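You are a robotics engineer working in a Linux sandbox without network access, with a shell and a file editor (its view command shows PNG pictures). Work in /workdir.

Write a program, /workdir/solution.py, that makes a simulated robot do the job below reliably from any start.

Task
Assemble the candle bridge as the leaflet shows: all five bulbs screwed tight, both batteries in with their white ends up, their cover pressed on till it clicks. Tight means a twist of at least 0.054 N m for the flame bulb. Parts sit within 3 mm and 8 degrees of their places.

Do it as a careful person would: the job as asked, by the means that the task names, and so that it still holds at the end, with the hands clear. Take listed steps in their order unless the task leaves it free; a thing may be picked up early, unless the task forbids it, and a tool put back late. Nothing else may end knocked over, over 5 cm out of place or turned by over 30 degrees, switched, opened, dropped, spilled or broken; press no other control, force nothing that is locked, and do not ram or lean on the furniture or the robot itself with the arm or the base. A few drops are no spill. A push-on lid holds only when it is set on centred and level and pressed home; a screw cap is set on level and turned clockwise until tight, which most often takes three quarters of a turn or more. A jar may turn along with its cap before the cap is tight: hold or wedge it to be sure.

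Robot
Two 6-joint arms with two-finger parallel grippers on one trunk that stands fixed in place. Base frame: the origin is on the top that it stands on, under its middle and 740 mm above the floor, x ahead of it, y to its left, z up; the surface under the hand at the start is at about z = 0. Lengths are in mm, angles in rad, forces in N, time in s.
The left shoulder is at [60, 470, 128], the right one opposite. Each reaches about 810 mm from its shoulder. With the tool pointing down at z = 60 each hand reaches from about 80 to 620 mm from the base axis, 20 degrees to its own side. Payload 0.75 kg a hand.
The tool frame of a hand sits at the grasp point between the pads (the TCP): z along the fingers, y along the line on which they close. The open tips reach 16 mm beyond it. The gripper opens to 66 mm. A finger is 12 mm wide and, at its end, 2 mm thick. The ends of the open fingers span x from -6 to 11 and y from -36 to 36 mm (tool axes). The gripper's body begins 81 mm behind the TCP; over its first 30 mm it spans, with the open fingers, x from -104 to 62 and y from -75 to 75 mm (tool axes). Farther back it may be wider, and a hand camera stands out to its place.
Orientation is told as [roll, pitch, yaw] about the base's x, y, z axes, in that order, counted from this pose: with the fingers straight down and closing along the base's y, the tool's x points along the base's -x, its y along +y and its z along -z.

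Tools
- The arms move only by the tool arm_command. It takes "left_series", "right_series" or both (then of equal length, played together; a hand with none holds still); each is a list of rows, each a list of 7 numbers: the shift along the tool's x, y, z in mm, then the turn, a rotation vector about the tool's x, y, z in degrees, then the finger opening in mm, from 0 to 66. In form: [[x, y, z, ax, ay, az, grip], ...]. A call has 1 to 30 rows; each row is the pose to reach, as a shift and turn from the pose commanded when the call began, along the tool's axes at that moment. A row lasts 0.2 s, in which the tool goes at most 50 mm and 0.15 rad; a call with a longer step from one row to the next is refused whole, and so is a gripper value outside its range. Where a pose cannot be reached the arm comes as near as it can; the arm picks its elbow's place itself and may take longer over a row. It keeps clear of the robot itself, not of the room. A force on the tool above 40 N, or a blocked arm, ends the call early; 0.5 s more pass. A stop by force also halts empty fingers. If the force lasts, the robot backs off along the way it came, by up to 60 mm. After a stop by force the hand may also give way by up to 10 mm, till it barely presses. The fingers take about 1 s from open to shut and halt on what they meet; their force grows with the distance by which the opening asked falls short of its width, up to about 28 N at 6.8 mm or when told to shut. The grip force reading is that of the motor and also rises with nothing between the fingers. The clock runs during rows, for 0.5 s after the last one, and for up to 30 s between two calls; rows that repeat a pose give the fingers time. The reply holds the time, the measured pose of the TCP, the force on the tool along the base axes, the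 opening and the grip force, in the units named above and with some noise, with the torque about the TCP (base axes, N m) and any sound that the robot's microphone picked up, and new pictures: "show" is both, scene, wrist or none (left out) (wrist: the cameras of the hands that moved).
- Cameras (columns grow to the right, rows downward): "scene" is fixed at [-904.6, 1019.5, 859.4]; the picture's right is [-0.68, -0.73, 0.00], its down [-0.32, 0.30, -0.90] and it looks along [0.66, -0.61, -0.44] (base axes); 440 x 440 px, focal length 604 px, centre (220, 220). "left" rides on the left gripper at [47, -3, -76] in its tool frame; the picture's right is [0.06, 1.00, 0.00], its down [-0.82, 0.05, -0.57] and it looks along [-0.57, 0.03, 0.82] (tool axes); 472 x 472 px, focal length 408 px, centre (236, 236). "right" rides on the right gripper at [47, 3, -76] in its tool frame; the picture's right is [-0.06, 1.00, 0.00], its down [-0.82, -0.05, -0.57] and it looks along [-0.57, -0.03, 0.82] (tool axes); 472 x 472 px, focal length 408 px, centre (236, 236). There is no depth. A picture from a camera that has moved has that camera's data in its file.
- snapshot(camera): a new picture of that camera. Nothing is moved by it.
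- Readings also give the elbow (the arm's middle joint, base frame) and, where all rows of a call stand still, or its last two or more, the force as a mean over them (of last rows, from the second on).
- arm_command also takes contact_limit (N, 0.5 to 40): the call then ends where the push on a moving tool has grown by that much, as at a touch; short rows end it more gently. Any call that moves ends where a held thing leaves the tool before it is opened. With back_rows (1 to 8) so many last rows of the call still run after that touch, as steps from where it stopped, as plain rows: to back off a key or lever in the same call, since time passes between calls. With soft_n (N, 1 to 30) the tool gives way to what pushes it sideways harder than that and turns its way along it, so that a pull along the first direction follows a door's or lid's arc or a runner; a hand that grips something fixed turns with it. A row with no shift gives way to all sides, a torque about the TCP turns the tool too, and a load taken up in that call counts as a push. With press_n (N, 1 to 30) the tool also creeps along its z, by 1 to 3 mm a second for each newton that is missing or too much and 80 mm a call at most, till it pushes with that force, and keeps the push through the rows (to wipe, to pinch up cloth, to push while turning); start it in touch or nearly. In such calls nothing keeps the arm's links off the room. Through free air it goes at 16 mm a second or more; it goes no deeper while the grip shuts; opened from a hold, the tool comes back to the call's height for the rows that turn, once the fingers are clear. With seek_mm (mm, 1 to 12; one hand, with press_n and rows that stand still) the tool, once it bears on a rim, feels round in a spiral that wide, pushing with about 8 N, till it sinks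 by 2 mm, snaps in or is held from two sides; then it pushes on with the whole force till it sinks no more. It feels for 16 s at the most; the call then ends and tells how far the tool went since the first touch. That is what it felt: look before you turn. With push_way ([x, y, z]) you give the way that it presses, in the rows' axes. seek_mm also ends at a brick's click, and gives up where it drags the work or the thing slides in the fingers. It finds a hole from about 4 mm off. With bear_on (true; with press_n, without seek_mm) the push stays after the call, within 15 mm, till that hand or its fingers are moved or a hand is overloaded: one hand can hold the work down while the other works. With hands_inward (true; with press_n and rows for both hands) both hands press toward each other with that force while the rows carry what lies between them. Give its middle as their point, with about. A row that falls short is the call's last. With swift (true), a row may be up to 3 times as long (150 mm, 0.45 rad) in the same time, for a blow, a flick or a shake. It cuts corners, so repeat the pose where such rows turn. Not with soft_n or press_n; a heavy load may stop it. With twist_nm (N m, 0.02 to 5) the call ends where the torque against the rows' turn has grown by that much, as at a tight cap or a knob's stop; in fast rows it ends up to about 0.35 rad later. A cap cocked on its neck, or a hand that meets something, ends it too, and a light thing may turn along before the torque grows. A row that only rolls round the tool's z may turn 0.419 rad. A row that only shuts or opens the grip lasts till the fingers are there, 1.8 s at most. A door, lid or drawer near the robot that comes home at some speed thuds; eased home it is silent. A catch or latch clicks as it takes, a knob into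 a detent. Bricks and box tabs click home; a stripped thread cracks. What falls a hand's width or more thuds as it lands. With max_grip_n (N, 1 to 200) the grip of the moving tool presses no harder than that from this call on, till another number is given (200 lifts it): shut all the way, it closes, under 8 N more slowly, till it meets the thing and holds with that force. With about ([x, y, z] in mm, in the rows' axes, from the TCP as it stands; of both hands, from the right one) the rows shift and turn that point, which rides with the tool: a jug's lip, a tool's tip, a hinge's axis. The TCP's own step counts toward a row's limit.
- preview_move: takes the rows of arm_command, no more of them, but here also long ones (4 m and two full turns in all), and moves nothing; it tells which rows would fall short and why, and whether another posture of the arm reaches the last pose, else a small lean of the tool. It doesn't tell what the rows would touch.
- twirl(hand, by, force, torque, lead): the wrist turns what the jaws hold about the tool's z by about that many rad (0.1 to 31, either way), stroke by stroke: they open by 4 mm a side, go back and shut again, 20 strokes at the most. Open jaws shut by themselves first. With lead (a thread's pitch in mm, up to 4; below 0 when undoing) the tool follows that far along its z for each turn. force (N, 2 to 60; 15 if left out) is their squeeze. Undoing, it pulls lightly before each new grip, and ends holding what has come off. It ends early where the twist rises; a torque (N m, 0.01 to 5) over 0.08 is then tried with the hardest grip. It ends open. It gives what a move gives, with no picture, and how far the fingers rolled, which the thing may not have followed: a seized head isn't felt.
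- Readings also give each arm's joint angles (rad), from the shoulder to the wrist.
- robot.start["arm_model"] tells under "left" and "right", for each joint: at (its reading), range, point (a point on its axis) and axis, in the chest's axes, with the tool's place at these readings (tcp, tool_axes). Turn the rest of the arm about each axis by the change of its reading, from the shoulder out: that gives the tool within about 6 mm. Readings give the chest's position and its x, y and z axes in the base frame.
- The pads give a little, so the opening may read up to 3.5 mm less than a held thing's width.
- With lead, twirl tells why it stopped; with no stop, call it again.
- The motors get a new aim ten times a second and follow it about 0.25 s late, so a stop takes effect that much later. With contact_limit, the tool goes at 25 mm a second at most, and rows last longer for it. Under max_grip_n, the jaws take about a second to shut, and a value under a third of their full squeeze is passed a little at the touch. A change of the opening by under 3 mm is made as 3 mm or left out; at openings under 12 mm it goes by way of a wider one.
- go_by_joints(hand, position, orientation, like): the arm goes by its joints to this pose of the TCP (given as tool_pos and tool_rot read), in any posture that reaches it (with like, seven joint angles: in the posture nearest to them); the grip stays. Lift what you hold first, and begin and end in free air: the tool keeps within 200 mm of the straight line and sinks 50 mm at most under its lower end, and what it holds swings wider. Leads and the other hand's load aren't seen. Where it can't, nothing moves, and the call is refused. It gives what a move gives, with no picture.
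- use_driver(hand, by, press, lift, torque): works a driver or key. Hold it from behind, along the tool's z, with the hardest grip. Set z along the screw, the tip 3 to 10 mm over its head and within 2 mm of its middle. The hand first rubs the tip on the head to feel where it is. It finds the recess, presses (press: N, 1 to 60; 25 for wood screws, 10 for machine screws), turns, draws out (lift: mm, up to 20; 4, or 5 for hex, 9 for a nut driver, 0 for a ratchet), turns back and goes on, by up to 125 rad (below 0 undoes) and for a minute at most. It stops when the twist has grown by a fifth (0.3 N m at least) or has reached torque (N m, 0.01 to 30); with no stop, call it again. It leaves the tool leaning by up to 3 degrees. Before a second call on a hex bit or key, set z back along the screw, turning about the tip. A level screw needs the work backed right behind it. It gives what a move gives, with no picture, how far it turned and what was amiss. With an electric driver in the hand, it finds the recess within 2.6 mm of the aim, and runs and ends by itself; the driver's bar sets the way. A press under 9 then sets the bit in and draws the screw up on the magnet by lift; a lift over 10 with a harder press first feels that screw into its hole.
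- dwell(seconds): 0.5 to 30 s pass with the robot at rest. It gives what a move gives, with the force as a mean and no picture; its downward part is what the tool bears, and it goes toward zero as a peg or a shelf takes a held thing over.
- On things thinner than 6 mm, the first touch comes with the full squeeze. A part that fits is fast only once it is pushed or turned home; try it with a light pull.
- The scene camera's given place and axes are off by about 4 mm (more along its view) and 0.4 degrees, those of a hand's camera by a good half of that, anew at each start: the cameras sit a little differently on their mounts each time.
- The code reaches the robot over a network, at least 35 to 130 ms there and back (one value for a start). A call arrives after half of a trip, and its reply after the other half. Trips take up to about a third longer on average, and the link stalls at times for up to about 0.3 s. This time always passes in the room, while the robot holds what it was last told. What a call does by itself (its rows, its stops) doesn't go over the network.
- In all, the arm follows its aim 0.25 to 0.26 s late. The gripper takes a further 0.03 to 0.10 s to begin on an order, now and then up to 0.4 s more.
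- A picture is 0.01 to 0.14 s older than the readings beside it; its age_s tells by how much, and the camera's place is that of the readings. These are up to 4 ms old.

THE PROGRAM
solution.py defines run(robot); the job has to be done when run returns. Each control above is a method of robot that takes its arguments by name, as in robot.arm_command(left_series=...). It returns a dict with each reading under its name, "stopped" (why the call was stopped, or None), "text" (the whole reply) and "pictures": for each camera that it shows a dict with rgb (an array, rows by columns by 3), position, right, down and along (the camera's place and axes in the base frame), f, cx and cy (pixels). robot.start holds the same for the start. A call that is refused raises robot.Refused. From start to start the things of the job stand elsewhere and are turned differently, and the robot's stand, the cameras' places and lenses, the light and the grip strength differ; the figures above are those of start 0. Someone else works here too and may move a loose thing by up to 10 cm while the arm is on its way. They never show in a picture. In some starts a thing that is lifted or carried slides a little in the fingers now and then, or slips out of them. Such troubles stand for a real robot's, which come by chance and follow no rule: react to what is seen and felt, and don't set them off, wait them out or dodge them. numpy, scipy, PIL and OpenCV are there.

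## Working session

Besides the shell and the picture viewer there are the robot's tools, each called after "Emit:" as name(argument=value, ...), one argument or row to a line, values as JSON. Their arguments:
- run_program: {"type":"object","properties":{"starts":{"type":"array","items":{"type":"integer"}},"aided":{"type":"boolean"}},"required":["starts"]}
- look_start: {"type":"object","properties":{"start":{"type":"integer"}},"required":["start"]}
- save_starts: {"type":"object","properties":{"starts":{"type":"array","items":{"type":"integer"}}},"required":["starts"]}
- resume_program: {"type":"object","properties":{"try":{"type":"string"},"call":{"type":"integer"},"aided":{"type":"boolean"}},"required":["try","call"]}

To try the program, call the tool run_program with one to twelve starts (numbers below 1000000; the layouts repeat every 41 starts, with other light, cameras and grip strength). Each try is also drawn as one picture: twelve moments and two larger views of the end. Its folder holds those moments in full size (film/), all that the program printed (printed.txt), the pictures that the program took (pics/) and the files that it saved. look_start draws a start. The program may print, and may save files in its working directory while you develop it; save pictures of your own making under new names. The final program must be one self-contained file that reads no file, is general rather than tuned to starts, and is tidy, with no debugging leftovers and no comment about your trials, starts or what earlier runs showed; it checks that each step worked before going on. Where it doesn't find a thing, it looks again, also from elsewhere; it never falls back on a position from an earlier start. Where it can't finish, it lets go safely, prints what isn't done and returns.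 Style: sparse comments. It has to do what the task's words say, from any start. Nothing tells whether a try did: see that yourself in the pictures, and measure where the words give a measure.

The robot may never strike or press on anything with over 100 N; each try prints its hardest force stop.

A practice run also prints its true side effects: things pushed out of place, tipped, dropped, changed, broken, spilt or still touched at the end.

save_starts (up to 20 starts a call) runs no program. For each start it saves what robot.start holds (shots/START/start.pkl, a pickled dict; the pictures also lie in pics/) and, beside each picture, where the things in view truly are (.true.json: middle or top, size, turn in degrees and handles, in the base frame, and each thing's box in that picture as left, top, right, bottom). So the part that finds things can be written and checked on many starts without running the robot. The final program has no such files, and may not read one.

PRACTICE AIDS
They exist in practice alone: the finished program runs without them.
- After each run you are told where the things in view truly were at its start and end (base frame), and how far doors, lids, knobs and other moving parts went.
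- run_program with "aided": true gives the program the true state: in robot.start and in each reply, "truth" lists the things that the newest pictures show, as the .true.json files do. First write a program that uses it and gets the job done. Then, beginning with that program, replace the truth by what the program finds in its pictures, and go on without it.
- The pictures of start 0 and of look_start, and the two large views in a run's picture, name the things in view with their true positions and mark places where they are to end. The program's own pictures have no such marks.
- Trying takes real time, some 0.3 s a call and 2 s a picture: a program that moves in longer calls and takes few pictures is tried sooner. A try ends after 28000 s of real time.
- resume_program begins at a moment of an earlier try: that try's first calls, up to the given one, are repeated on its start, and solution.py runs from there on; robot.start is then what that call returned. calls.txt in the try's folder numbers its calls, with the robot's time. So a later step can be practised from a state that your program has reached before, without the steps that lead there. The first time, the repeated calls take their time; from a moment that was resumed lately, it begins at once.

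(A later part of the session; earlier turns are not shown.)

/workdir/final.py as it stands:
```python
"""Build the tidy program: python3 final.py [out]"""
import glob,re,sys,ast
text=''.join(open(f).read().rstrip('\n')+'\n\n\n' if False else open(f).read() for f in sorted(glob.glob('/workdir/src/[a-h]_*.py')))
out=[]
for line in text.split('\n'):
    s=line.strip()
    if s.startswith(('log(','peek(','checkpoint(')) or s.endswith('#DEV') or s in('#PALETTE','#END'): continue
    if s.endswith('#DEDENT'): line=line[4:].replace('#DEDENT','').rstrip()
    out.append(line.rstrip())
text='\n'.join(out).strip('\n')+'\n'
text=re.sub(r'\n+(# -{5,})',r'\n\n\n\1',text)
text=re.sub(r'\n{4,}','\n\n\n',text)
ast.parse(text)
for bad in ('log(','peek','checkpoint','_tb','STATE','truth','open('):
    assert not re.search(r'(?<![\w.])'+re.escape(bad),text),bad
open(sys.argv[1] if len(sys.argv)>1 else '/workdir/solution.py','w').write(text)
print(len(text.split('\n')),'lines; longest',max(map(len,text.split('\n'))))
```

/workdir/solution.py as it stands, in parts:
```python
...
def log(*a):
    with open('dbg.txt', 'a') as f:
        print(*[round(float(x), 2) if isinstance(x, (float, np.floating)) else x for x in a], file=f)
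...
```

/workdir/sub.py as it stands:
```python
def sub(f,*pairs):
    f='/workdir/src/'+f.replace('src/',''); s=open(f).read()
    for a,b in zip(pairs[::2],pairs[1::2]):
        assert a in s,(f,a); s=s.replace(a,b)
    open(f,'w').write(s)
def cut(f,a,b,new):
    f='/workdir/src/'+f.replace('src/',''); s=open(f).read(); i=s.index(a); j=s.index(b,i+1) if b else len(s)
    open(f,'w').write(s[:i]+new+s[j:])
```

```bash
cd /workdir && cat src/g_handle.py
```

```text
# ---------------------------------------------------------------- handling

TRIES = 1.2 * np.array([(0, 0), (0, 0), (1, 0), (-1, 0), (0, 1), (0, -1), (1, 1), (-1, -1), (1, -1), (-1, 1)])
SWAY = np.array([[0, 0, 0, np.sin(a), 1.3 * np.sin(1.5 * a), 2.5 * np.sin(a / 2)] for a in np.arange(1, 15).clip(0, 12) * PI / 3]) * DEG
SLIDES = [(0, 0, 0), (-1.5, -1, 0), (1.5, 1, 0), (0, 4, 0), (-4, 0, 0), (4, 0, 0), (0, -4, 0), (0, 9, 0),
          (0, 0, .12), (0, 0, -.12), (-3, 0, .3), (3, 0, -.3)]
THREAD, PITCH, SEATED = 4.7, 1.87, 2.8


def tool_for(arm, goal, wish):
    """The tool's pose, near the wished turn, that brings the held part to its goal."""
    R = wish @ arm.hold[:3, :3]
    R = swing(R[:, 2], goal[:3, 2]) @ R
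    if not arm.held.part.round:
        R = goal[:3, :3] @ rz(PI * (R[:, 0] @ goal[:3, 0] < 0))
    return pose(goal[:3, 3], R) @ inv(arm.hold)


def is_tight(twists):
    """Whether the last readings show well over the twist asked for, beyond the wrist's own friction."""
    return sum(twists[-3:]) / 3 > .135 or sum(twists[-6:]) / 6 > .11


def load_mask(picture):
    arm = picture.arm
    return picture.mask([] if arm.held is None else moved(inv(arm.mount) @ arm.hold, arm.held.part.solids), 5)


class Handler(Surveyor):
    """Picks parts up, puts them down and fixes them."""

    def check(self, picture, sought=None):
        """Forget the things that this picture no longer shows, and add the new ones."""
        world = self.world
        for thing in list(world.things):
            if picture.sees(apply(thing.pose, thing.part.points[::7]))[1].mean() > .7:
                hidden = cover_of(picture, world, thing, thing.at)
                total, count = filling(picture, thing.part.body, thing.pose, hidden)
                if count > 300 and total < .3 * count:
                    log('  gone', thing.part.name, thing.at, total / count)
                    world.lose(thing)
        known = len(world.things)  #DEV
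        discover(world, self.recent + [picture], [picture], sought)
        for thing in world.things[known:]:  #DEV
            log('  new', thing.part.name, thing.at, thing.pose[2, 2], thing.score)

    def refit_bridge(self, picture):
        """Update the bridge's pose from a near view, if that shows enough of it."""
        world = self.world
        view = (picture, picture.camera, picture.hidden | load_mask(picture))
        flat = pose(world.bridge[:3, 3] * [1, 1, 0], rz(heading(world.bridge[:, 0])))
        starts = [shifted(flat, (x, y, 0)) for x, y in ((0, 0), (7, 0), (-7, 0), (0, 7), (0, -7))]
        fit = best_fit(world.body, flat, [view], [6, 6, .5, .002, .002, .05], starts, (16, 12, 8, 5, 3, 3), .5)
        log('    bridge %.2f' % fit.score, fit.count, difference(fit.pose, world.bridge) * [1, 1, 1, 57, 57, 57])
        peek(fit.score < .56, 'bridge', picture, seen_from(picture.camera, world.body, fit.pose), view[2])
        if fit.count < 60:
            return
        if fit.score < .42:
            world.bridge_lost = True
            raise Trouble('the bridge is not where it was')
        world.bridge = fit.pose

    def refit(self, arm):
        """Update the poses of the part in the hand and of the bridge."""
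        picture = arm.picture()
        self.refit_load(picture)
        self.refit_bridge(picture)

    @staticmethod
    def refit_load(picture):
        arm = picture.arm
        if arm.width < 8:
            raise Trouble('the part has slipped out')
        starts = [pose((x, 0, z), ry(turn)) @ arm.hold for x, z, turn in SLIDES]
        fit = best_fit(arm.held.part.body, arm.hold, [(picture, arm.mount, picture.hidden)], [3, .7, 2, .02, .1, .02], starts, enough=.95)
        log('    load %.2f' % fit.score, fit.count, difference(fit.pose, arm.hold) * [1, 1, 1, 57, 57, 57])
        peek(fit.score < .6, 'load', picture, seen_from(arm.mount, arm.held.part.body, fit.pose))
        if fit.score < .3:
            raise Trouble('the part has shifted in the hand')
        arm.hold = fit.pose

    def pick(self, plan):
        arm, world, thing = plan.target.arm, self.world, plan.thing
        part, G = thing.part, plan.grasp.at(plan.spin)
        thing.pose = plan.start
        world.failures.append(plan.start @ G)
        self.take_turn(arm)
        arm.opening = 66.
        self.travel(arm, arm.joints_for(backed(thing.pose @ G, STANDOFF)), rest=1, show='wrist')
        picture = arm.picture()
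        self.check(picture)
        fit = locate(world, part, thing.pose, [picture], thing)
        log('  pick', part.name, arm.side, thing.at, 'up %.2f' % thing.pose[2, 2], 'lean %.0f' % (plan.grasp.lean / DEG), 'cost', plan.cost, 'score', fit.score, fit.count, difference(fit.pose, thing.pose) * [1, 1, 1, 57, 57, 57])
        peek(fit.score < .6, 'pick', picture, seen_from(picture.camera, part.body, fit.pose))
        if thing not in world.things or fit.score < (.6 if part is COVER else .4):
            world.lose(thing)
            raise Trouble('the %s is not where it was' % part.name)
        thing.pose = fit.pose
        T = thing.pose @ G
        if Site(world, arm, thing.pose, thing).rate(T, plan.opening, np.inf, 0) == np.inf:
            raise Trouble('the %s has to be taken another way' % part.name)
        arm.opening = plan.opening
        for distance in (26, 13):
            arm.move(backed(T, distance), 2.5 + distance / 4)
        for distance in (6, 0, 0, 0):
            error = arm.nudge(backed(T, distance), (0, 0, TIP))
            if (not distance and error[2] < 1.2) or arm.force[2] > 20:
                break
        log('    at', error * [1, 1, 1, 57, 57, 57], arm.force)
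        if distance + error[2] > 3.5:
            raise Trouble('the fingers do not get down to the %s' % part.name)
        arm.grip(0, SQUEEZE[part])
        arm.hold = inv(arm.tool) @ thing.pose
        arm.hold[1, 3] = 0
        log('    grip', arm.width, arm.reply[arm.side + '_finger_force'])
        if not plan.grasp.fits(arm.width, 3):
            world.lose(thing)
            raise Trouble('the %s was missed' % part.name)
        arm.held, arm.grasp, arm.heard = thing, plan.grasp, ''
        world.things.remove(thing)
        arm.move(shifted(arm.tool, 25 * UP + np.clip(25 - arm.berth(arm.tool, arm.width), 0, 25) * arm.outward()), 5, 0, 0)
        world.failures.pop()

    def release(self, arm, rise=35):
        arm.relax()
        arm.grip(min(arm.width + 7.5, 66))
        arm.held = None
        if rise:
            arm.move(raised(arm.tool, rise), 6, show='wrist')

    def lay_down(self, site):
        arm, thing = site.arm, site.arm.held
        wish = (site.pose @ arm.grasp.at(site.best(arm.grasp)[1]))[:3, :3]
        log('  lay down', site.pose[:3, 3], site.pose[:3, 2])
        self.travel(arm, arm.joints_for(raised(tool_for(arm, site.pose, wish), 25)), rest=1, show='wrist')
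        with contextlib.suppress(Trouble):
            self.refit_load(arm.picture())
        T = tool_for(arm, site.pose, wish)
        arm.move(raised(T, 9), 4)
        arm.nudge(raised(T, -2.5), arm.hold[:3, 3], learn=0)
        thing.pose, thing.score = site.pose, 1.
        thing.rests.append(site.pose)
        self.world.things.append(thing)
        self.release(arm)

    def insert(self, arm, slot):
        """Bring the held part into the mouth of its slot. Gives the tool's pose at which it sits."""
        world = self.world
        spin = Seat(world, arm, slot).best(arm.grasp)[1]
        if spin is None:
            raise Trouble('the hand cannot get at the place')
        wish = world.bridge @ slot.pose @ arm.grasp.at(spin)
        if slot.part is BULB and not arm.grasp.lean:
            start = plan_strokes(world, arm, slot)[0]
            wish = wish if start is None else start

        def over(height):
            return raised(tool_for(arm, world.bridge @ slot.pose, wish[:3, :3]), height)

        high = next((h for h in (42, 34, 26) if strain(arm, over(slot.entry + h)) < strain(arm, over(slot.entry)) + 1), 20)
        self.travel(arm, arm.joints_for(over(slot.entry + high)), rest=1, show='wrist')
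        self.refit(arm)
        stalls = []
        for aside in TRIES:
            arm.move(over(slot.entry + 16), 5, .7, show='wrist')
            self.refit(arm)
            T = shifted(over(0), np.r_[aside, 0])
            log('    seat gap', Gauge(world, world.surroundings(), arm.width + 6).gap(T))
            if Gauge(world, world.surroundings(), arm.width + 6).gap(T) < -3.5:
                raise Trouble('the part has turned in the hand')
            if self.enter(arm, slot, T, stalls):
                return T
            log('    STALLED')
            arm.move(raised(arm.tool, 28), 5, 0)
        raise Trouble('the %s does not go in' % slot.part.name)

    def enter(self, arm, slot, T, stalls):
        """Ease the held part into its slot; tells whether it went in, rather than stop short or give way in the fingers."""
        hold, needed = arm.hold, 1.5 if slot.part is BULB else 6
        if slot.part is BULB and arm.grasp.lean and stalls:
            needed = np.clip(np.median(stalls) + 3.2, -1, needed)
        tip = apply(hold, (0, 0, -slot.part.half))
        for height in (10, 5):
            arm.nudge(raised(T, slot.entry + height), tip)
            log('    down', height, difference(arm.tool @ pose(tip), raised(T, slot.entry + height) @ pose(tip)) * [1, 1, 1, 57, 57, 57])
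        for depth, doubt in ((4.5, 1.5), (8, 0), (12, 0)):
            error = arm.nudge(raised(T, slot.entry - depth), tip, learn=0)
            log('    down', -depth, error * [1, 1, 1, 57, 57, 57], arm.force)
            if error[2] > 5.5 or depth - error[2] > needed + doubt:
                break
        if depth - error[2] < needed:
            stalls.append(depth - error[2])
            return False
        self.refit_load(arm.picture())
        if angle(arm.hold[:3, 2], hold[:3, 2]) > 8 * DEG or norm(arm.hold[:3, 3] - hold[:3, 3]) > 4:
            return False
        arm.hold = hold
        return True

    @staticmethod
    def lower(arm, slot, T):
        """Follow the part down to its seat in steps that limit the push; where it binds, sway the wrist."""
        height = arm.tool[2, 3] - T[2, 3]
        for _ in range(12):
            arm.move(raised(T, max(height - 11, -3)), 4, 0)
            height, last = arm.tool[2, 3] - T[2, 3], height
            log('    lower', difference(arm.tool, T) * [1, 1, 1, 57, 57, 57], arm.force)
            if height < 2.5 or (last - height < 2 and height < 6):
                return
            if last - height < 2:
                log('NOTE binds')
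                arm.send(arm.pushing(arm.q, 5) + SWAY / 2)
        raise Trouble('the %s is stuck' % slot.part.name)

    def press(self, arm, T):
        """Work the cover down over its neck with a swaying wrist, then push harder and harder till it clicks."""
        def push(force, sway):
            height = arm.tool[2, 3] - T[2, 3]
            q = arm.joints_for(raised(T, np.clip(height, 0, 8)), arm.q)
            log('    press', force, sway, difference(arm.tool, T) * [1, 1, 1, 57, 57, 57], arm.force)
            if q is None or height < -6 or not arm.send(arm.pushing(q, force) + SWAY * sway):
                raise Trouble('the cover did not click')

        arm.move(raised(T, 15), 4, 0)
        arm.nudge(raised(T, 10), apply(arm.hold, (0, 0, -COVER.half)), learn=0)
        for force, sway in ((5, .3), (7, .6), (7, .9), (8, 1.2), (8, 1.5)):
            if arm.tool[2, 3] - T[2, 3] > 3.2:
                push(force, sway)
        for force in range(11, 36, 3):
            if 'snap' not in arm.heard:
                push(force, .3)
        if 'snap' not in arm.heard:
            raise Trouble('the cover did not click')

    def turn_in(self, arm, slot, turn):
        """Turn the bulb clockwise, and reckon how far down that takes it."""
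        arm.roll(turn)
        self.world.seated[slot] = raised(slot.pose, max(self.world.proud(slot) - turn * PITCH / (2 * PI), 0))

    def start_thread(self, arm, slot):
        """Give the bulb its first turn, if it is held in line with the wrist."""
        if not arm.grasp.lean and norm(arm.hold[:2, 3]) < 1.6 and arm.hold[2, 2] < -np.cos(2.5 * DEG):
            arm.send([arm.pushing(arm.q, 2)])
            self.turn_in(arm, slot, min(plan_strokes(self.world, arm, slot)[1], 3.2))

    def screw(self, arm, slot):
        """Turn the bulb stroke by stroke till the fingers slip on it under a twist well above the one asked for."""
        world = self.world
        if plan_strokes(world, arm, slot)[2] == np.inf:
            arm = min(self.arms, key=lambda other: plan_strokes(world, other, slot)[2])
        self.take_turn(arm)
        for _ in range(14):
            T, length, _ = plan_strokes(world, arm, slot)
            if T is None:
                raise Trouble('no hand can turn the bulb')
            arm.opening = BULB_OPENING
            if norm(difference(arm.tool, T)[:2]) > 5 or arm.tool[2, 2] > -.997:
                self.travel(arm, arm.joints_for(raised(T, 38)), rest=1, show='wrist')
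                self.refit_bridge(arm.picture())
                arm.move(raised(plan_strokes(world, arm, slot)[0], 10), 5)
            arm.roll(arm.chain.sign * (arm.joints_for(T)[5] - arm.q[5]), show='wrist')
            self.refit_bridge(arm.picture())
            T = pose(apply(world.bridge, slot.pose[:3, 3]) + UP * 6.5, T[:3, :3])
            for _ in range(4):
                error = difference(arm.tool, T)
                if norm(error[:2]) < 1 and abs(error[2]) < 2.5:
                    break
                arm.nudge(T, (0, 0, 5))
            arm.grip(0, SQUEEZE[BULB])
            if abs(arm.width - 17.4) > 2:
                arm.grip(BULB_OPENING)
                arm.move(raised(arm.tool, 38), 6, show='wrist')
                self.inspect(arm, slot)
                raise Trouble('the bulb was missed')
            arm.send([arm.pushing(arm.q, 1.5)])
            z0 = difference(arm.tool, T)  #DEV
            twists, turned, width = [0.], 0., arm.width
            while turned < length - .1 and not is_tight(twists) and arm.width > width - 1.2:
                turn = min(length - turned, 1.4 if twists[-1] < .085 and world.proud(slot) > .8 else .25)
                self.turn_in(arm, slot, turn)
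                twists.append(arm.twist)
                turned += turn
            log('    stroke', z0[:3], difference(arm.tool, T)[:3], np.array(twists[1:]), turned, arm.width)
            arm.grip(BULB_OPENING)
            if is_tight(twists):
                world.seated[slot] = slot.pose
                arm.move(raised(arm.tool, 38), 6, show='wrist')
                return arm
        raise Trouble('the bulb does not get tight')

    def height_of(self, slot, picture):
        """How far above its seat the slot's part is seen to be, or None if it is not seen there."""
        world, part, camera = self.world, slot.part, picture.camera
        T = world.bridge @ slot.pose
        solids = seen_from(camera, world.body, world.bridge)
        names = np.array(['any'] + [name for _, name in solids])[picture.paint(solids)[0]]
        covered = picture.mask(moved(inv(camera) @ T, part.solids)) & ~np.isin(names, ['hole'] + [name for _, name in part.solids])
        hidden = picture.hidden | grown(covered, 2)
        fit = best_fit(part.body, T, [(picture, camera, hidden)], [.6, .6, 6, .02, .02, .02], [raised(T, z) for z in (0, 5, 12)], enough=.6)
        total, count = filling(picture, part.body, fit.pose, hidden)
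        log('    seen', part.name, '%.2f' % fit.score, fit.count, count, '%.2f' % (total / max(count, 1)), difference(fit.pose, T) * [1, 1, 1, 57, 57, 57])
        return fit.pose[2, 3] - T[2, 3] if fit.score > .3 and total > .3 * count else None

    def measure(self, arm, slot):
        """The lowest height at which the slot's part is seen, if need be from several sides, or None."""
        heights = []
        for yaw in (None, 0, 1.3, -1.3):
            picture = arm.picture() if yaw is None else self.look(arm, apply(self.world.bridge, slot.pose[:3, 3]), 170, yaw, -.1)
            self.refit_bridge(picture)
            height = self.height_of(slot, picture)
            if height is not None:
                heights.append(height)
                if height < SEATED:
                    break
            log('NOTE not seen seated', height)
        return min(heights, default=None)

    def inspect(self, arm, slot):
        """Make sure that the slot's part is there. Gives its height above its seat."""
        height = self.measure(arm, slot)
        if height is None:
            del self.world.seated[slot]
            self.world.leads.append((slot.part, apply(self.world.bridge, slot.pose[:3, 3])))
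            raise Trouble('the %s is not in its place' % slot.part.name)
        return height

    def reseat(self, arm, slot, height):
        """Take hold again of a part that was left too high, and work it down."""
        seat = self.world.bridge @ slot.pose
        _, spin, opening = Site(self.world, arm, raised(seat, height), slot, 35).best(arm.grasp)
        if spin is not None:
            T, arm.opening = seat @ arm.grasp.at(spin), opening
            self.travel(arm, arm.joints_for(raised(T, height + 35)))
            arm.move(raised(T, height), 4)
            arm.grip(0, SQUEEZE[slot.part])
            self.lower(arm, slot, T)
            self.release(arm)

    def haul(self):
        """Move the bridge to where both hands reach all of it, if that gains enough."""
        world = self.world
        arm, G, path, goal = plan_haul(world, self.arms)
        if awkwardness(goal) > awkwardness(world.bridge) - 2:
            return
        self.hauls += 1
        log('haul', arm.side, world.bridge[:2, 3], heading(world.bridge[:, 0]) / DEG, '->', goal[:2, 3], heading(goal[:, 0]) / DEG, 'height', path[-1][2, 3], awkwardness(world.bridge), awkwardness(goal))
        self.take_turn(arm)
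        arm.opening = 66.
        before = world.bridge
        self.travel(arm, arm.joints_for(raised(before @ G, OVER_POSTS)), rest=1, show='wrist')
        self.refit_bridge(arm.picture())
        if norm(difference(world.bridge, before) * [1, 1, 1, 0, 0, 150]) > 8:
            raise Trouble('the bridge has been moved')
        arm.move(raised(world.bridge @ G, 28), 8, show='wrist')
        self.refit_bridge(arm.picture())
        T = world.bridge @ G
        arm.move(raised(T, 12), 5)
        arm.move(T, 4)
        arm.grip(0, 200)
        log('    grip', arm.width)
        if abs(arm.width - 51.5) > 3:
            raise Trouble('the bridge was missed')
        G, world.bridge_lost = inv(world.bridge) @ arm.tool, True
        joints = [arm.joints_for(P @ G) for P in path]
        arm.follow([q for q in joints if q is not None], 0)
        log('    carried', difference(arm.tool, path[-1] @ G), arm.width)
        arm.move(raised(goal @ G, -1), 3, 0)
        arm.grip(66)
        world.bridge, world.bridge_lost = goal, False
        arm.move(raised(arm.tool, OVER_POSTS), 10, show='wrist')
        self.refit_bridge(arm.picture())
```

```bash
cd /workdir && sed -n 325,415p runs/054_start554/dbg.txt | cut -c1-200
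```

```text
    grip 17.4 18.3
  lay down [  90.  -125.     9.4] [-0.77 -0.64  0.  ]
    load 0.77 120 [-0.72 -0.11  1.83  0.14 -2.68  0.29]
  pick bulb right [  90.  -125.     9.4] up 0.00 lean 52 cost 11.99 score 0.88 97 [-2.06 -1.29  1.32  0.81 -1.17  0.22]
    at [ 0.5   0.11 -0.25  0.28 -0.23 -0.2 ] [ 1.1 -7.2  4.6]
    grip 17.7 18.6
    load 0.79 64 [ 0.12  0.02  1.23 -0.3  -0.07 -0.43]
    bridge 0.65 320 [-0.85  1.19 -0.43  0.22 -0.04 -0.03]
    load 0.78 64 [ 0.05  0.05 -0.3  -0.08 -0.15 -0.08]
    bridge 0.67 352 [-0.33  0.2  -0.55 -0.13  0.04 -0.02]
    seat gap 7.84
    down 10 [ 0.04 -0.38  0.3   0.14 -0.08 -0.11]
    down 5 [ 0.52  0.79  0.09  0.2  -0.07 -0.13]
    down -4.5 [ 1.18  0.25  5.95  0.75 -0.27 -0.4 ] [ 1.8 -3.6  9.2]
    STALLED
    load 0.78 62 [-0.11 -0.01 -0.19 -0.11  0.5  -0.11]
    bridge 0.69 358 [ 0.43 -0.59  0.16  0.03 -0.11 -0.2 ]
    seat gap 7.8
    down 10 [-0.8   0.39 -0.76  0.13  0.1  -0.05]
    down 5 [-0.17  0.5  -0.49  0.16  0.03 -0.11]
    down -4.5 [ 0.46  2.29  6.99  0.56 -0.51 -0.34] [ 3.2  1.3 10.3]
    STALLED
    load 0.78 62 [-0.03 -0.    0.05  0.03  0.01  0.06]
    bridge 0.71 346 [ 0.29 -0.67 -0.78 -0.04  0.04  0.  ]
    seat gap 7.89
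    down 10 [ 0.68 -0.9   1.15 -0.28 -0.2  -0.04]
    down 5 [-0.46 -0.57 -1.35  0.17  0.2  -0.41]
    down -4.5 [-0.82  0.28  3.94  0.47 -0.09  0.05] [ 0.3 -3.1  9.4]
    down -8 [-0.52  1.13  7.36  0.94 -0.22  0.03] [ 1.5 -3.3 12.9]
    STALLED
    load 0.79 63 [-0.02  0.   -0.01 -0.09  0.28 -0.11]
    bridge 0.71 353 [-0.3   0.33  0.35  0.01  0.05 -0.19]
    seat gap 7.79
    down 10 [ 0.16  0.65  1.3   0.25 -0.16  0.01]
    down 5 [ 0.18 -0.48 -0.16 -0.25 -0.24 -0.09]
    down -4.5 [ 1.47 -0.94  3.71  0.17 -0.38 -0.22] [ 1.5 -2.2  9.9]
    down -8 [ 1.63 -0.77  7.23  0.6  -0.45 -0.32] [ 1.6 -5.1 12.9]
    STALLED
    load 0.76 62 [-0.05  0.02 -0.21  0.04  1.05  0.05]
    bridge 0.66 361 [-0.27 -0.87  0.54  0.   -0.12 -0.62]
    seat gap 7.65
    down 10 [ 0.14  0.13 -1.33 -0.12  0.26  0.  ]
    down 5 [ 0.75  0.61 -0.41 -0.46 -0.08  0.1 ]
    down -4.5 [ 1.45  1.23  7.02  0.7  -0.18 -0.32] [ 5.6  4.6 10.5]
    STALLED
    load 0.76 62 [ 0.02 -0.01 -0.01  0.04  0.    0.08]
    bridge 0.69 366 [-0.16  0.05 -0.39 -0.18 -0.08 -0.01]
    seat gap 7.7
    down 10 [-0.74  0.08  0.68  0.24  0.02  0.42]
    down 5 [ 0.5  -0.08 -1.13  0.06  0.14  0.13]
    down -4.5 [ 0.66 -0.43  3.19  0.74  0.1  -0.06] [ 3.3 -0.8 10.4]
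    down -8 [ 0.68 -0.37  6.53  1.01 -0.02  0.07] [-3.3 -3.9 11. ]
    STALLED
    load 0.75 60 [ 0.09  0.01 -0.21 -0.08  0.92 -0.11]
    bridge 0.69 388 [ 0.19 -2.08  0.36  0.27  0.18 -0.55]
    seat gap 7.36
    down 10 [ 0.78  0.41  1.97  0.13 -0.23 -0.32]
    down 5 [ 0.45 -1.1  -1.69 -0.82  0.16 -0.09]
    down -4.5 [ 0.91  0.73  7.77 -0.15  0.05  0.11] [-8.7 -5.7  6.1]
    STALLED
    load 0.75 60 [0.01 0.01 0.02 0.01 0.02 0.04]
    bridge 0.65 388 [ 0.22 -0.11  0.12 -0.04  0.01  0.03]
    seat gap 7.38
    down 10 [-0.76  0.66 -0.56  0.12  0.17 -0.27]
    down 5 [-0.1  -0.22  0.58 -0.07 -0.31 -0.1 ]
    down -4.5 [ 0.75  0.22  3.32  0.26 -0.27 -0.44] [ 1.5 -2.5 10.4]
    down -8 [ 0.9   0.31  6.85  0.58 -0.35 -0.41] [ 2.4 -5.1 13.2]
    STALLED
    load 0.79 59 [-0.07  0.    0.08 -0.    0.92  0.03]
    bridge 0.66 404 [-0.61 -0.49 -0.06 -0.05 -0.03 -0.35]
    seat gap 7.4
    down 10 [ 1.57  0.66  0.33 -0.01 -0.1  -0.1 ]
    down 5 [-0.03  0.52  0.64 -0.34  0.18  0.56]
    down -4.5 [-0.73  0.93  3.25  0.36 -0.03  0.12] [ 4.9 -1.5 11.1]
    down -8 [-0.75  1.16  6.7   0.67 -0.05  0.1 ] [ 2.3 -2.5 12.1]
    STALLED
    load 0.78 57 [-0.13 -0.07  0.12 -0.22  0.69 -0.24]
    bridge 0.74 394 [-0.17 -0.58  0.11 -0.02  0.04 -0.27]
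    seat gap 7.35
    down 10 [-0.51 -0.65 -0.66 -0.2  -0.58  0.34]
    down 5 [ 0.05  0.22 -0.55 -0.05 -0.13 -0.12]
    down -4.5 [ 1.49  2.15  7.33  0.96 -0.52 -0.61] [ 3.7  1.9 10.7]
    STALLED
TROUBLE the bulb does not go in insert
  lay down [  90.  -125.     9.4] [-0.77 -0.64  0.  ]
    load 0.90 57 [-0.89 -0.01  1.23  0.05 -0.72  0.1 ]
  pick bulb right [  90.  -125.     9.4] up 0.00 lean 52 cost 11.97 score 0.9 96 [-0.71 -0.61  1.2   0.74 -1.15 -0.09]
    at [ 0.68 -0.17  0.17  0.25 -0.08  0.13] [  0.4 -10.4   4.1]
    grip 17.4 18.9
    load 0.80 64 [-1.19  0.07  1.96 -0.2   0.16 -0.32]
    bridge 0.71 458 [ 0.41 -0.13  0.89  0.05 -0.21  0.12]
```

```bash
cd /workdir && sed -n 92,140p runs/054_start562/dbg.txt | cut -c1-200
```

```text
    bridge 0.77 309 [ 1.22 -1.08  0.59 -0.06 -0.22 -0.02]
    load 0.71 361 [-0.04  0.    0.07 -0.12 -0.05 -0.49]
    bridge 0.74 323 [-0.24 -0.1   0.49 -0.01 -0.04  0.02]
    seat gap 2.39
    down 10 [-0.61 -0.59  0.99  0.06 -0.   -0.03]
    down 5 [-0.73  0.37 -1.11  0.26  0.02 -0.21]
    down -4.5 [ 1.59 -1.05  4.42 -0.53 -0.72  0.16] [  1.4 -21.5  10.2]
    down -8 [ 1.03 -0.35  3.79 -0.95 -0.49  0.05] [  0.1 -12.9   4.9]
    down -12 [ 0.27 -0.57  4.71 -1.6  -0.46  0.17] [  1.2 -17.5   9.9]
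    load 0.77 334 [-0.06  0.01 -1.02 -0.52 18.52 -0.18]
    STALLED
    load 0.79 334 [-0.02  0.01  0.02 -0.37 -0.06 -0.26]
    bridge 0.70 249 [-0.5  -1.34 -0.03 -0.    0.23 -0.54]
    seat gap 0.15
    down 10 [-1.12  0.05  0.3  -0.29 -0.02  0.18]
    down 5 [ 1.01  0.03  2.21 -0.51 -0.56  0.1 ]
    down -4.5 [ 1.27 -1.36  4.53 -0.92 -0.34 -0.23] [-1.3 -7.4 11.8]
    down -8 [ 2.2  -1.77  6.   -1.21 -0.34 -0.23] [0.2 4.9 7.9]
    STALLED
    load 0.73 305 [-0.26  0.05 -0.97 -0.06 14.98 -0.09]
    bridge 0.67 287 [-0.39  0.34  0.2   0.08  0.03  0.09]
    seat gap 0.87
    down 10 [-7.46 -2.23  1.62  1.5   2.66 -2.08]
    down 5 [-0.09 -0.61  1.71 -0.64  0.35 -0.56]
    down -4.5 [-1.55 -0.98  4.71 -0.78  0.1  -0.91] [-0.8  2.4  7.2]
    down -8 [-1.94 -0.61  7.39 -1.26 -0.3  -0.56] [-2.2  0.9 10.1]
    STALLED
    load 0.75 304 [-0.16 -0.16  0.33  0.13 -0.05 -0.2 ]
    bridge 0.76 366 [-1.13  1.03  0.44  0.21  0.14  0.38]
    seat gap -0.24
    down 10 [ 0.83  0.03  1.54 -0.    0.64 -0.18]
    down 5 [-0.5   0.3  -1.56  0.6   1.11  0.01]
    down -4.5 [ 0.42 -0.06  1.71  0.09  0.14 -0.4 ] [ 1.  -2.5  6.5]
    down -8 [ 0.12 -0.38  1.67  0.05  0.18 -0.4 ] [ 0.  -2.3  6.2]
    load 0.75 303 [ 0.16  0.11 -0.3  -0.13  0.09 -0.01]
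    lower [ 0.36  0.12 44.78  0.11 -0.1  -0.19] [ 0.5 -4.5  4.9]
    lower [ 0.08 -0.39 35.04  0.11 -0.01 -0.13] [-0.2 -2.2  6.3]
    lower [-0.06  0.02 24.55  0.12 -0.07 -0.27] [ 0.2 -3.5  6.7]
    lower [-0.02 -0.45 14.96  0.13 -0.02 -0.32] [ 0.  -2.6  5.5]
STOP left left hand out of reach, approached as far as the arm can row 4 (row 4: the arm would meet the robot's body; short by 6.0 mm and 0.0 rad) [-0.2 -1.5  4.9]
TROUBLE left hand out of reach, approached as far as the arm can follow
  lay down [ 90.  100.    6.5] [0. 0. 1.]
NOTE route 2.61 [-67.2, 12.4, 17.6, 24.0]
    load 0.73 303 [-0.01  0.1   0.05 -0.16  0.07 -0.09]
  pick collar right [ 90.  100.    6.5] up 1.00 lean -10 cost 6.11 score 0.81 230 [  5.68  -1.18   2.01   0.16   0.22 -12.13]
    at [-0.19 -0.62 -1.01 -0.17  0.04  0.15] [ -1.2 -16.9   1. ]
    grip 38.2 18.6
    load 0.86 372 [ 1.13 -0.06 -0.39  0.08  0.62  0.18]
    bridge 0.84 311 [ 0.53  2.46 -1.36 -0.14 -0.05 -0.3 ]
```

```bash
cd /workdir && cat src/h_build.py
```

```text
# ----------------------------------------------------------------- the job

class Builder(Handler):
    """Works through the leaflet and copes with what goes wrong."""

    def survey(self):
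        pictures = self.calibrate()
        for arm in self.arms[::-1]:
            pictures += self.sweep(arm)
        self.find_furniture(pictures)
        discover(self.world, pictures)
        for thing in self.world.things:  #DEV
            log('thing', thing.part.name, thing.at, 'up %.2f' % thing.pose[2, 2], thing.score)

    def nearest_arm(self, place):
        return self.arms[int(place[1] < 0)]

    def scan(self, part, place, distance=310, yaw=0., tilt=.3):
        with contextlib.suppress(Trouble):
            picture = self.look(self.nearest_arm(place), (place[0], place[1], 10), distance, yaw, tilt, margin=30)
            self.check(picture, part)
            self.recent = self.recent[-3:] + [picture]

    def follow_leads(self):
        """Look round the places where parts went missing; one that was lost over its slot may have fallen into it."""
        world = self.world
        while world.leads:
            part, place = world.leads.pop()
            log('lead', part.name, place)
            self.recent = []
            for yaw, distance in ((0, 310), (1.2, 340), (-1.2, 340), (.4, 420)):
                if world.missing(part):
                    self.scan(part, place, distance, yaw)
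            for slot in SLOTS:
                below = norm((apply(world.bridge, slot.pose[:3, 3]) - place)[:2]) < 22
                if below and slot.part is part and part is not COVER and slot not in world.seated and world.missing(part):
                    height = self.measure(self.nearest_arm(place), slot)
                    if height is not None and height < THREAD + 2:
                        world.seated[slot] = raised(slot.pose, height)
        self.recent = []

    def search(self, part):
        """Look over the whole table till one more part of this kind is clearly seen."""
        known, yaw = list(self.world.things), (.7, -.7, 0, 1.4, -1.4)[self.searches % 5]
        self.searches += 1
        log('search', part.name, yaw)
        sides = (1, -1) if part in (COLLAR, SLEEVE) else (-1, 1)
        for side, (x, y) in itertools.product(sides, SWEEP + ((40, 260), (110, 40), (280, 30), (430, 40), (600, 300))):
            if not any(thing.part is part and thing.score > CLEARLY and thing not in known for thing in self.world.things):
                self.scan(part, (x, side * y), 310, yaw * side, .2)
        self.recent = []

    def find_bridge(self):
        world = self.world
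        for yaw, arm in itertools.product((0, 1, -1), self.arms[::-1]):
            picture = self.look(arm, apply(world.bridge, (0, 0, 50)), 360, yaw, .15, margin=40)
            seen = self.sight_bridge(picture)
            if seen is not None:
                T = picture.camera @ seen
                world.bridge, world.bridge_lost = pose(T[:3, 3] * [1, 1, 0], rz(heading(T[:, 0]))), False
                log('bridge found', T[:3, 3], heading(T[:, 0]) / DEG)
                return
        raise Trouble('the bridge was not found')

    def withdraw(self, arm):
        """Take the hand up into free air, letting go first of anything but a loose part."""
        if arm.held is not None and not arm.grasp.fits(arm.width, 5):
            self.world.leads.append((arm.held.part, arm.tool[:3, 3]))
            arm.held = None
        if arm.held is None and arm.opening == 0:
            arm.relax()
            arm.grip(min(arm.width + 10, 66))
        for way, rise in itertools.product((UP, UP + arm.outward() / 2), (90, 60, 40, 20)):
            with contextlib.suppress(Trouble):
                if arm.tool[2, 3] < 200:
                    arm.move(shifted(arm.tool, way * rise), 8)
                break

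    def put_away(self, arm):
        """Put what the hand holds down in a free place."""
        for aslant in (False, True) if arm.held is not None else ():
            for sites in resting_sites(self.world, arm.held, arm, aslant):
                site = min(sites, key=lambda s: s.best(arm.grasp)[0])
                if site.best(arm.grasp)[0] < np.inf:
                    return self.lay_down(site)

    def tidy_up(self):
        """Bring the hands and the knowledge of the table back in order."""
        for arm in self.arms:
            self.withdraw(arm)
        if self.world.bridge_lost:
            self.find_bridge()
        else:
            for arm in self.arms:
                self.put_away(arm)
        self.follow_leads()

    def choose(self, slot):
        """A plan that fills the slot, or else one that prepares for it."""
        world = self.world
        targets = [Seat(world, arm, slot) for arm in self.arms]
        wanted = sum(other.part is slot.part and other not in world.seated for other in SLOTS)
        things = sorted((thing for thing in world.things if thing.part is slot.part), key=lambda thing: thing.score)[-wanted:]
        in_the_way = [thing for thing in things if (abs(apply(inv(world.bridge), thing.at)[:2] - (0, POST_Y)) < (225, 115)).all()]
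        for group in (in_the_way, things):
            best = None
            for thing in group:
                best = plan_transfer(thing, sources(world, thing, self.arms, thing.pose), targets, best.cost if best else np.inf) or best
            for thing in group if best is None else [best.thing] * int(best.cost > 15):
                plan = plan_staging(world, thing, self.arms, targets, best.cost if best else np.inf)
                if plan:
                    return plan, False
            if best:
                return best, True
        if not things or world.missing(slot.part):
            self.search(slot.part)
        else:
            world.lose(things[0])
        raise Trouble('no %s can be taken' % slot.part.name)

    def place(self, arm, slot):
        """Put the held part in its slot and let go."""
        T = self.insert(arm, slot)
        if slot.part is COVER:
            self.press(arm, T)
        elif slot.part is not BULB:
            self.lower(arm, slot, T)
        self.world.seated[slot], arm.held = raised(slot.pose, THREAD * (slot.part is BULB)), None
        if slot.part is BULB:
            self.start_thread(arm, slot)
        self.release(arm, 35 * (slot.part is not BULB or arm.grasp.lean != 0))

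    def fit(self, slot):
        """Take one step toward filling the slot; tells whether it is done."""
        if slot not in self.world.seated:
            if self.worker.held is None:
                plan, direct = self.choose(slot)
                self.worker = plan.target.arm
                self.pick(plan)
                if not direct:
                    self.lay_down(plan.target)
                    return False
            self.place(self.worker, slot)
        if slot.part is BULB:
            self.worker = self.screw(self.worker, slot)
        height = self.inspect(self.worker, slot)
        if height > SEATED and slot.part not in (COVER, BULB):
            self.reseat(self.worker, slot, height)
            height = self.inspect(self.worker, slot)
        if height > SEATED + 2:
            raise Trouble('the %s sits too high' % slot.part.name)
        return True

    def persist(self, step, tries):
        """Repeat a step till it tells that it is done, putting things in order after each mishap."""
        for _ in range(tries):
            try:
                if self.trouble:
                    self.tidy_up()
                self.trouble = None
                if step() is not False:
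                    return
            except Trouble as trouble:
                log('TROUBLE', trouble, _tb.extract_tb(trouble.__traceback__)[-1].name)
                self.trouble = trouble
        raise self.trouble or Trouble('no headway')

    def assemble(self):
        world = self.world
        if world.bridge is None:  #DEV
            self.persist(self.survey, 2)  #DEDENT
        self.done = list(world.seated)  #DEV
        for slot in SLOTS:
            if slot in self.done: continue  #DEV
            checkpoint(self, self.robot)
            log('SLOT', SLOTS.index(slot), slot.part.name)
            if awkwardness(world.bridge) > 4.5 and self.hauls < 6 and not any(other.part is BULB for other in world.seated):
                with contextlib.suppress(Trouble):
                    self.persist(self.haul, 3)
            self.persist(lambda: self.fit(slot), 20)
            self.done.append(slot)

    def finish(self):
        """Let go of everything and take the hands clear."""
        for step in (self.withdraw, self.put_away, self.park):
            for arm in self.arms:
                with contextlib.suppress(Trouble):
                    step(arm)


def run(robot):
    builder = Builder(robot)
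    if STATE: restore(builder, robot)  #DEV
    try:
        builder.assemble()
    except Trouble as trouble:
        print('Stopped: %s.' % trouble)
    finally:
        builder.finish()
        left = collections.Counter(slot.part.name for slot in SLOTS if slot not in builder.done)
        print('Not fitted: %s.' % ', '.join('%s (%d)' % item for item in left.items()) if left else 'The candle bridge is assembled.')
```

```bash
cd /workdir && python3 - <<'E'
from sub import sub
sub('h_build.py', """                log('TROUBLE', trouble, _tb.extract_tb(trouble.__traceback__)[-1].name)
""", """                log('TROUBLE', trouble, _tb.extract_tb(trouble.__traceback__)[-1].name)
                print('Setback: %s.' % trouble)
""")
E
python3 final.py && python3 unused.py solution.py; wc -l solution.py; python3 -c "import solution"; grep -n "print(\|open(\|DEV\|log(" solution.py; head -30 solution.py
```

```text
2078 lines; longest 159
2077 solution.py
347:        logs = np.log(cv2.GaussianBlur(np.float32(self.rgb), (0, 0), .9) + 6)
2046:                print('Setback: %s.' % trouble)
2073:        print('Stopped: %s.' % trouble)
2077:        print('Not fitted: %s.' % ', '.join('%s (%d)' % item for item in left.items()) if left else 'The candle bridge is assembled.')
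"""Assemble the candle bridge: batteries, cover, collars, sleeves, bulbs.

Lengths are in mm and angles in rad. A pose is a 4x4 matrix.
"""
import collections
import contextlib
import functools
import itertools

import cv2
import numpy as np
from scipy.optimize import least_squares, lsq_linear
from scipy.spatial import ConvexHull, cKDTree
from scipy.spatial.transform import Rotation

PI = np.pi
DEG = PI / 180
UP = np.array([0., 0., 1.])
EX = np.array([1., 0., 0.])


class Trouble(Exception):
    """A step did not go as planned."""


# ---------------------------------------------------------------- geometry

def rot(v):
    return cv2.Rodrigues(np.asarray(v, float))[0]
```

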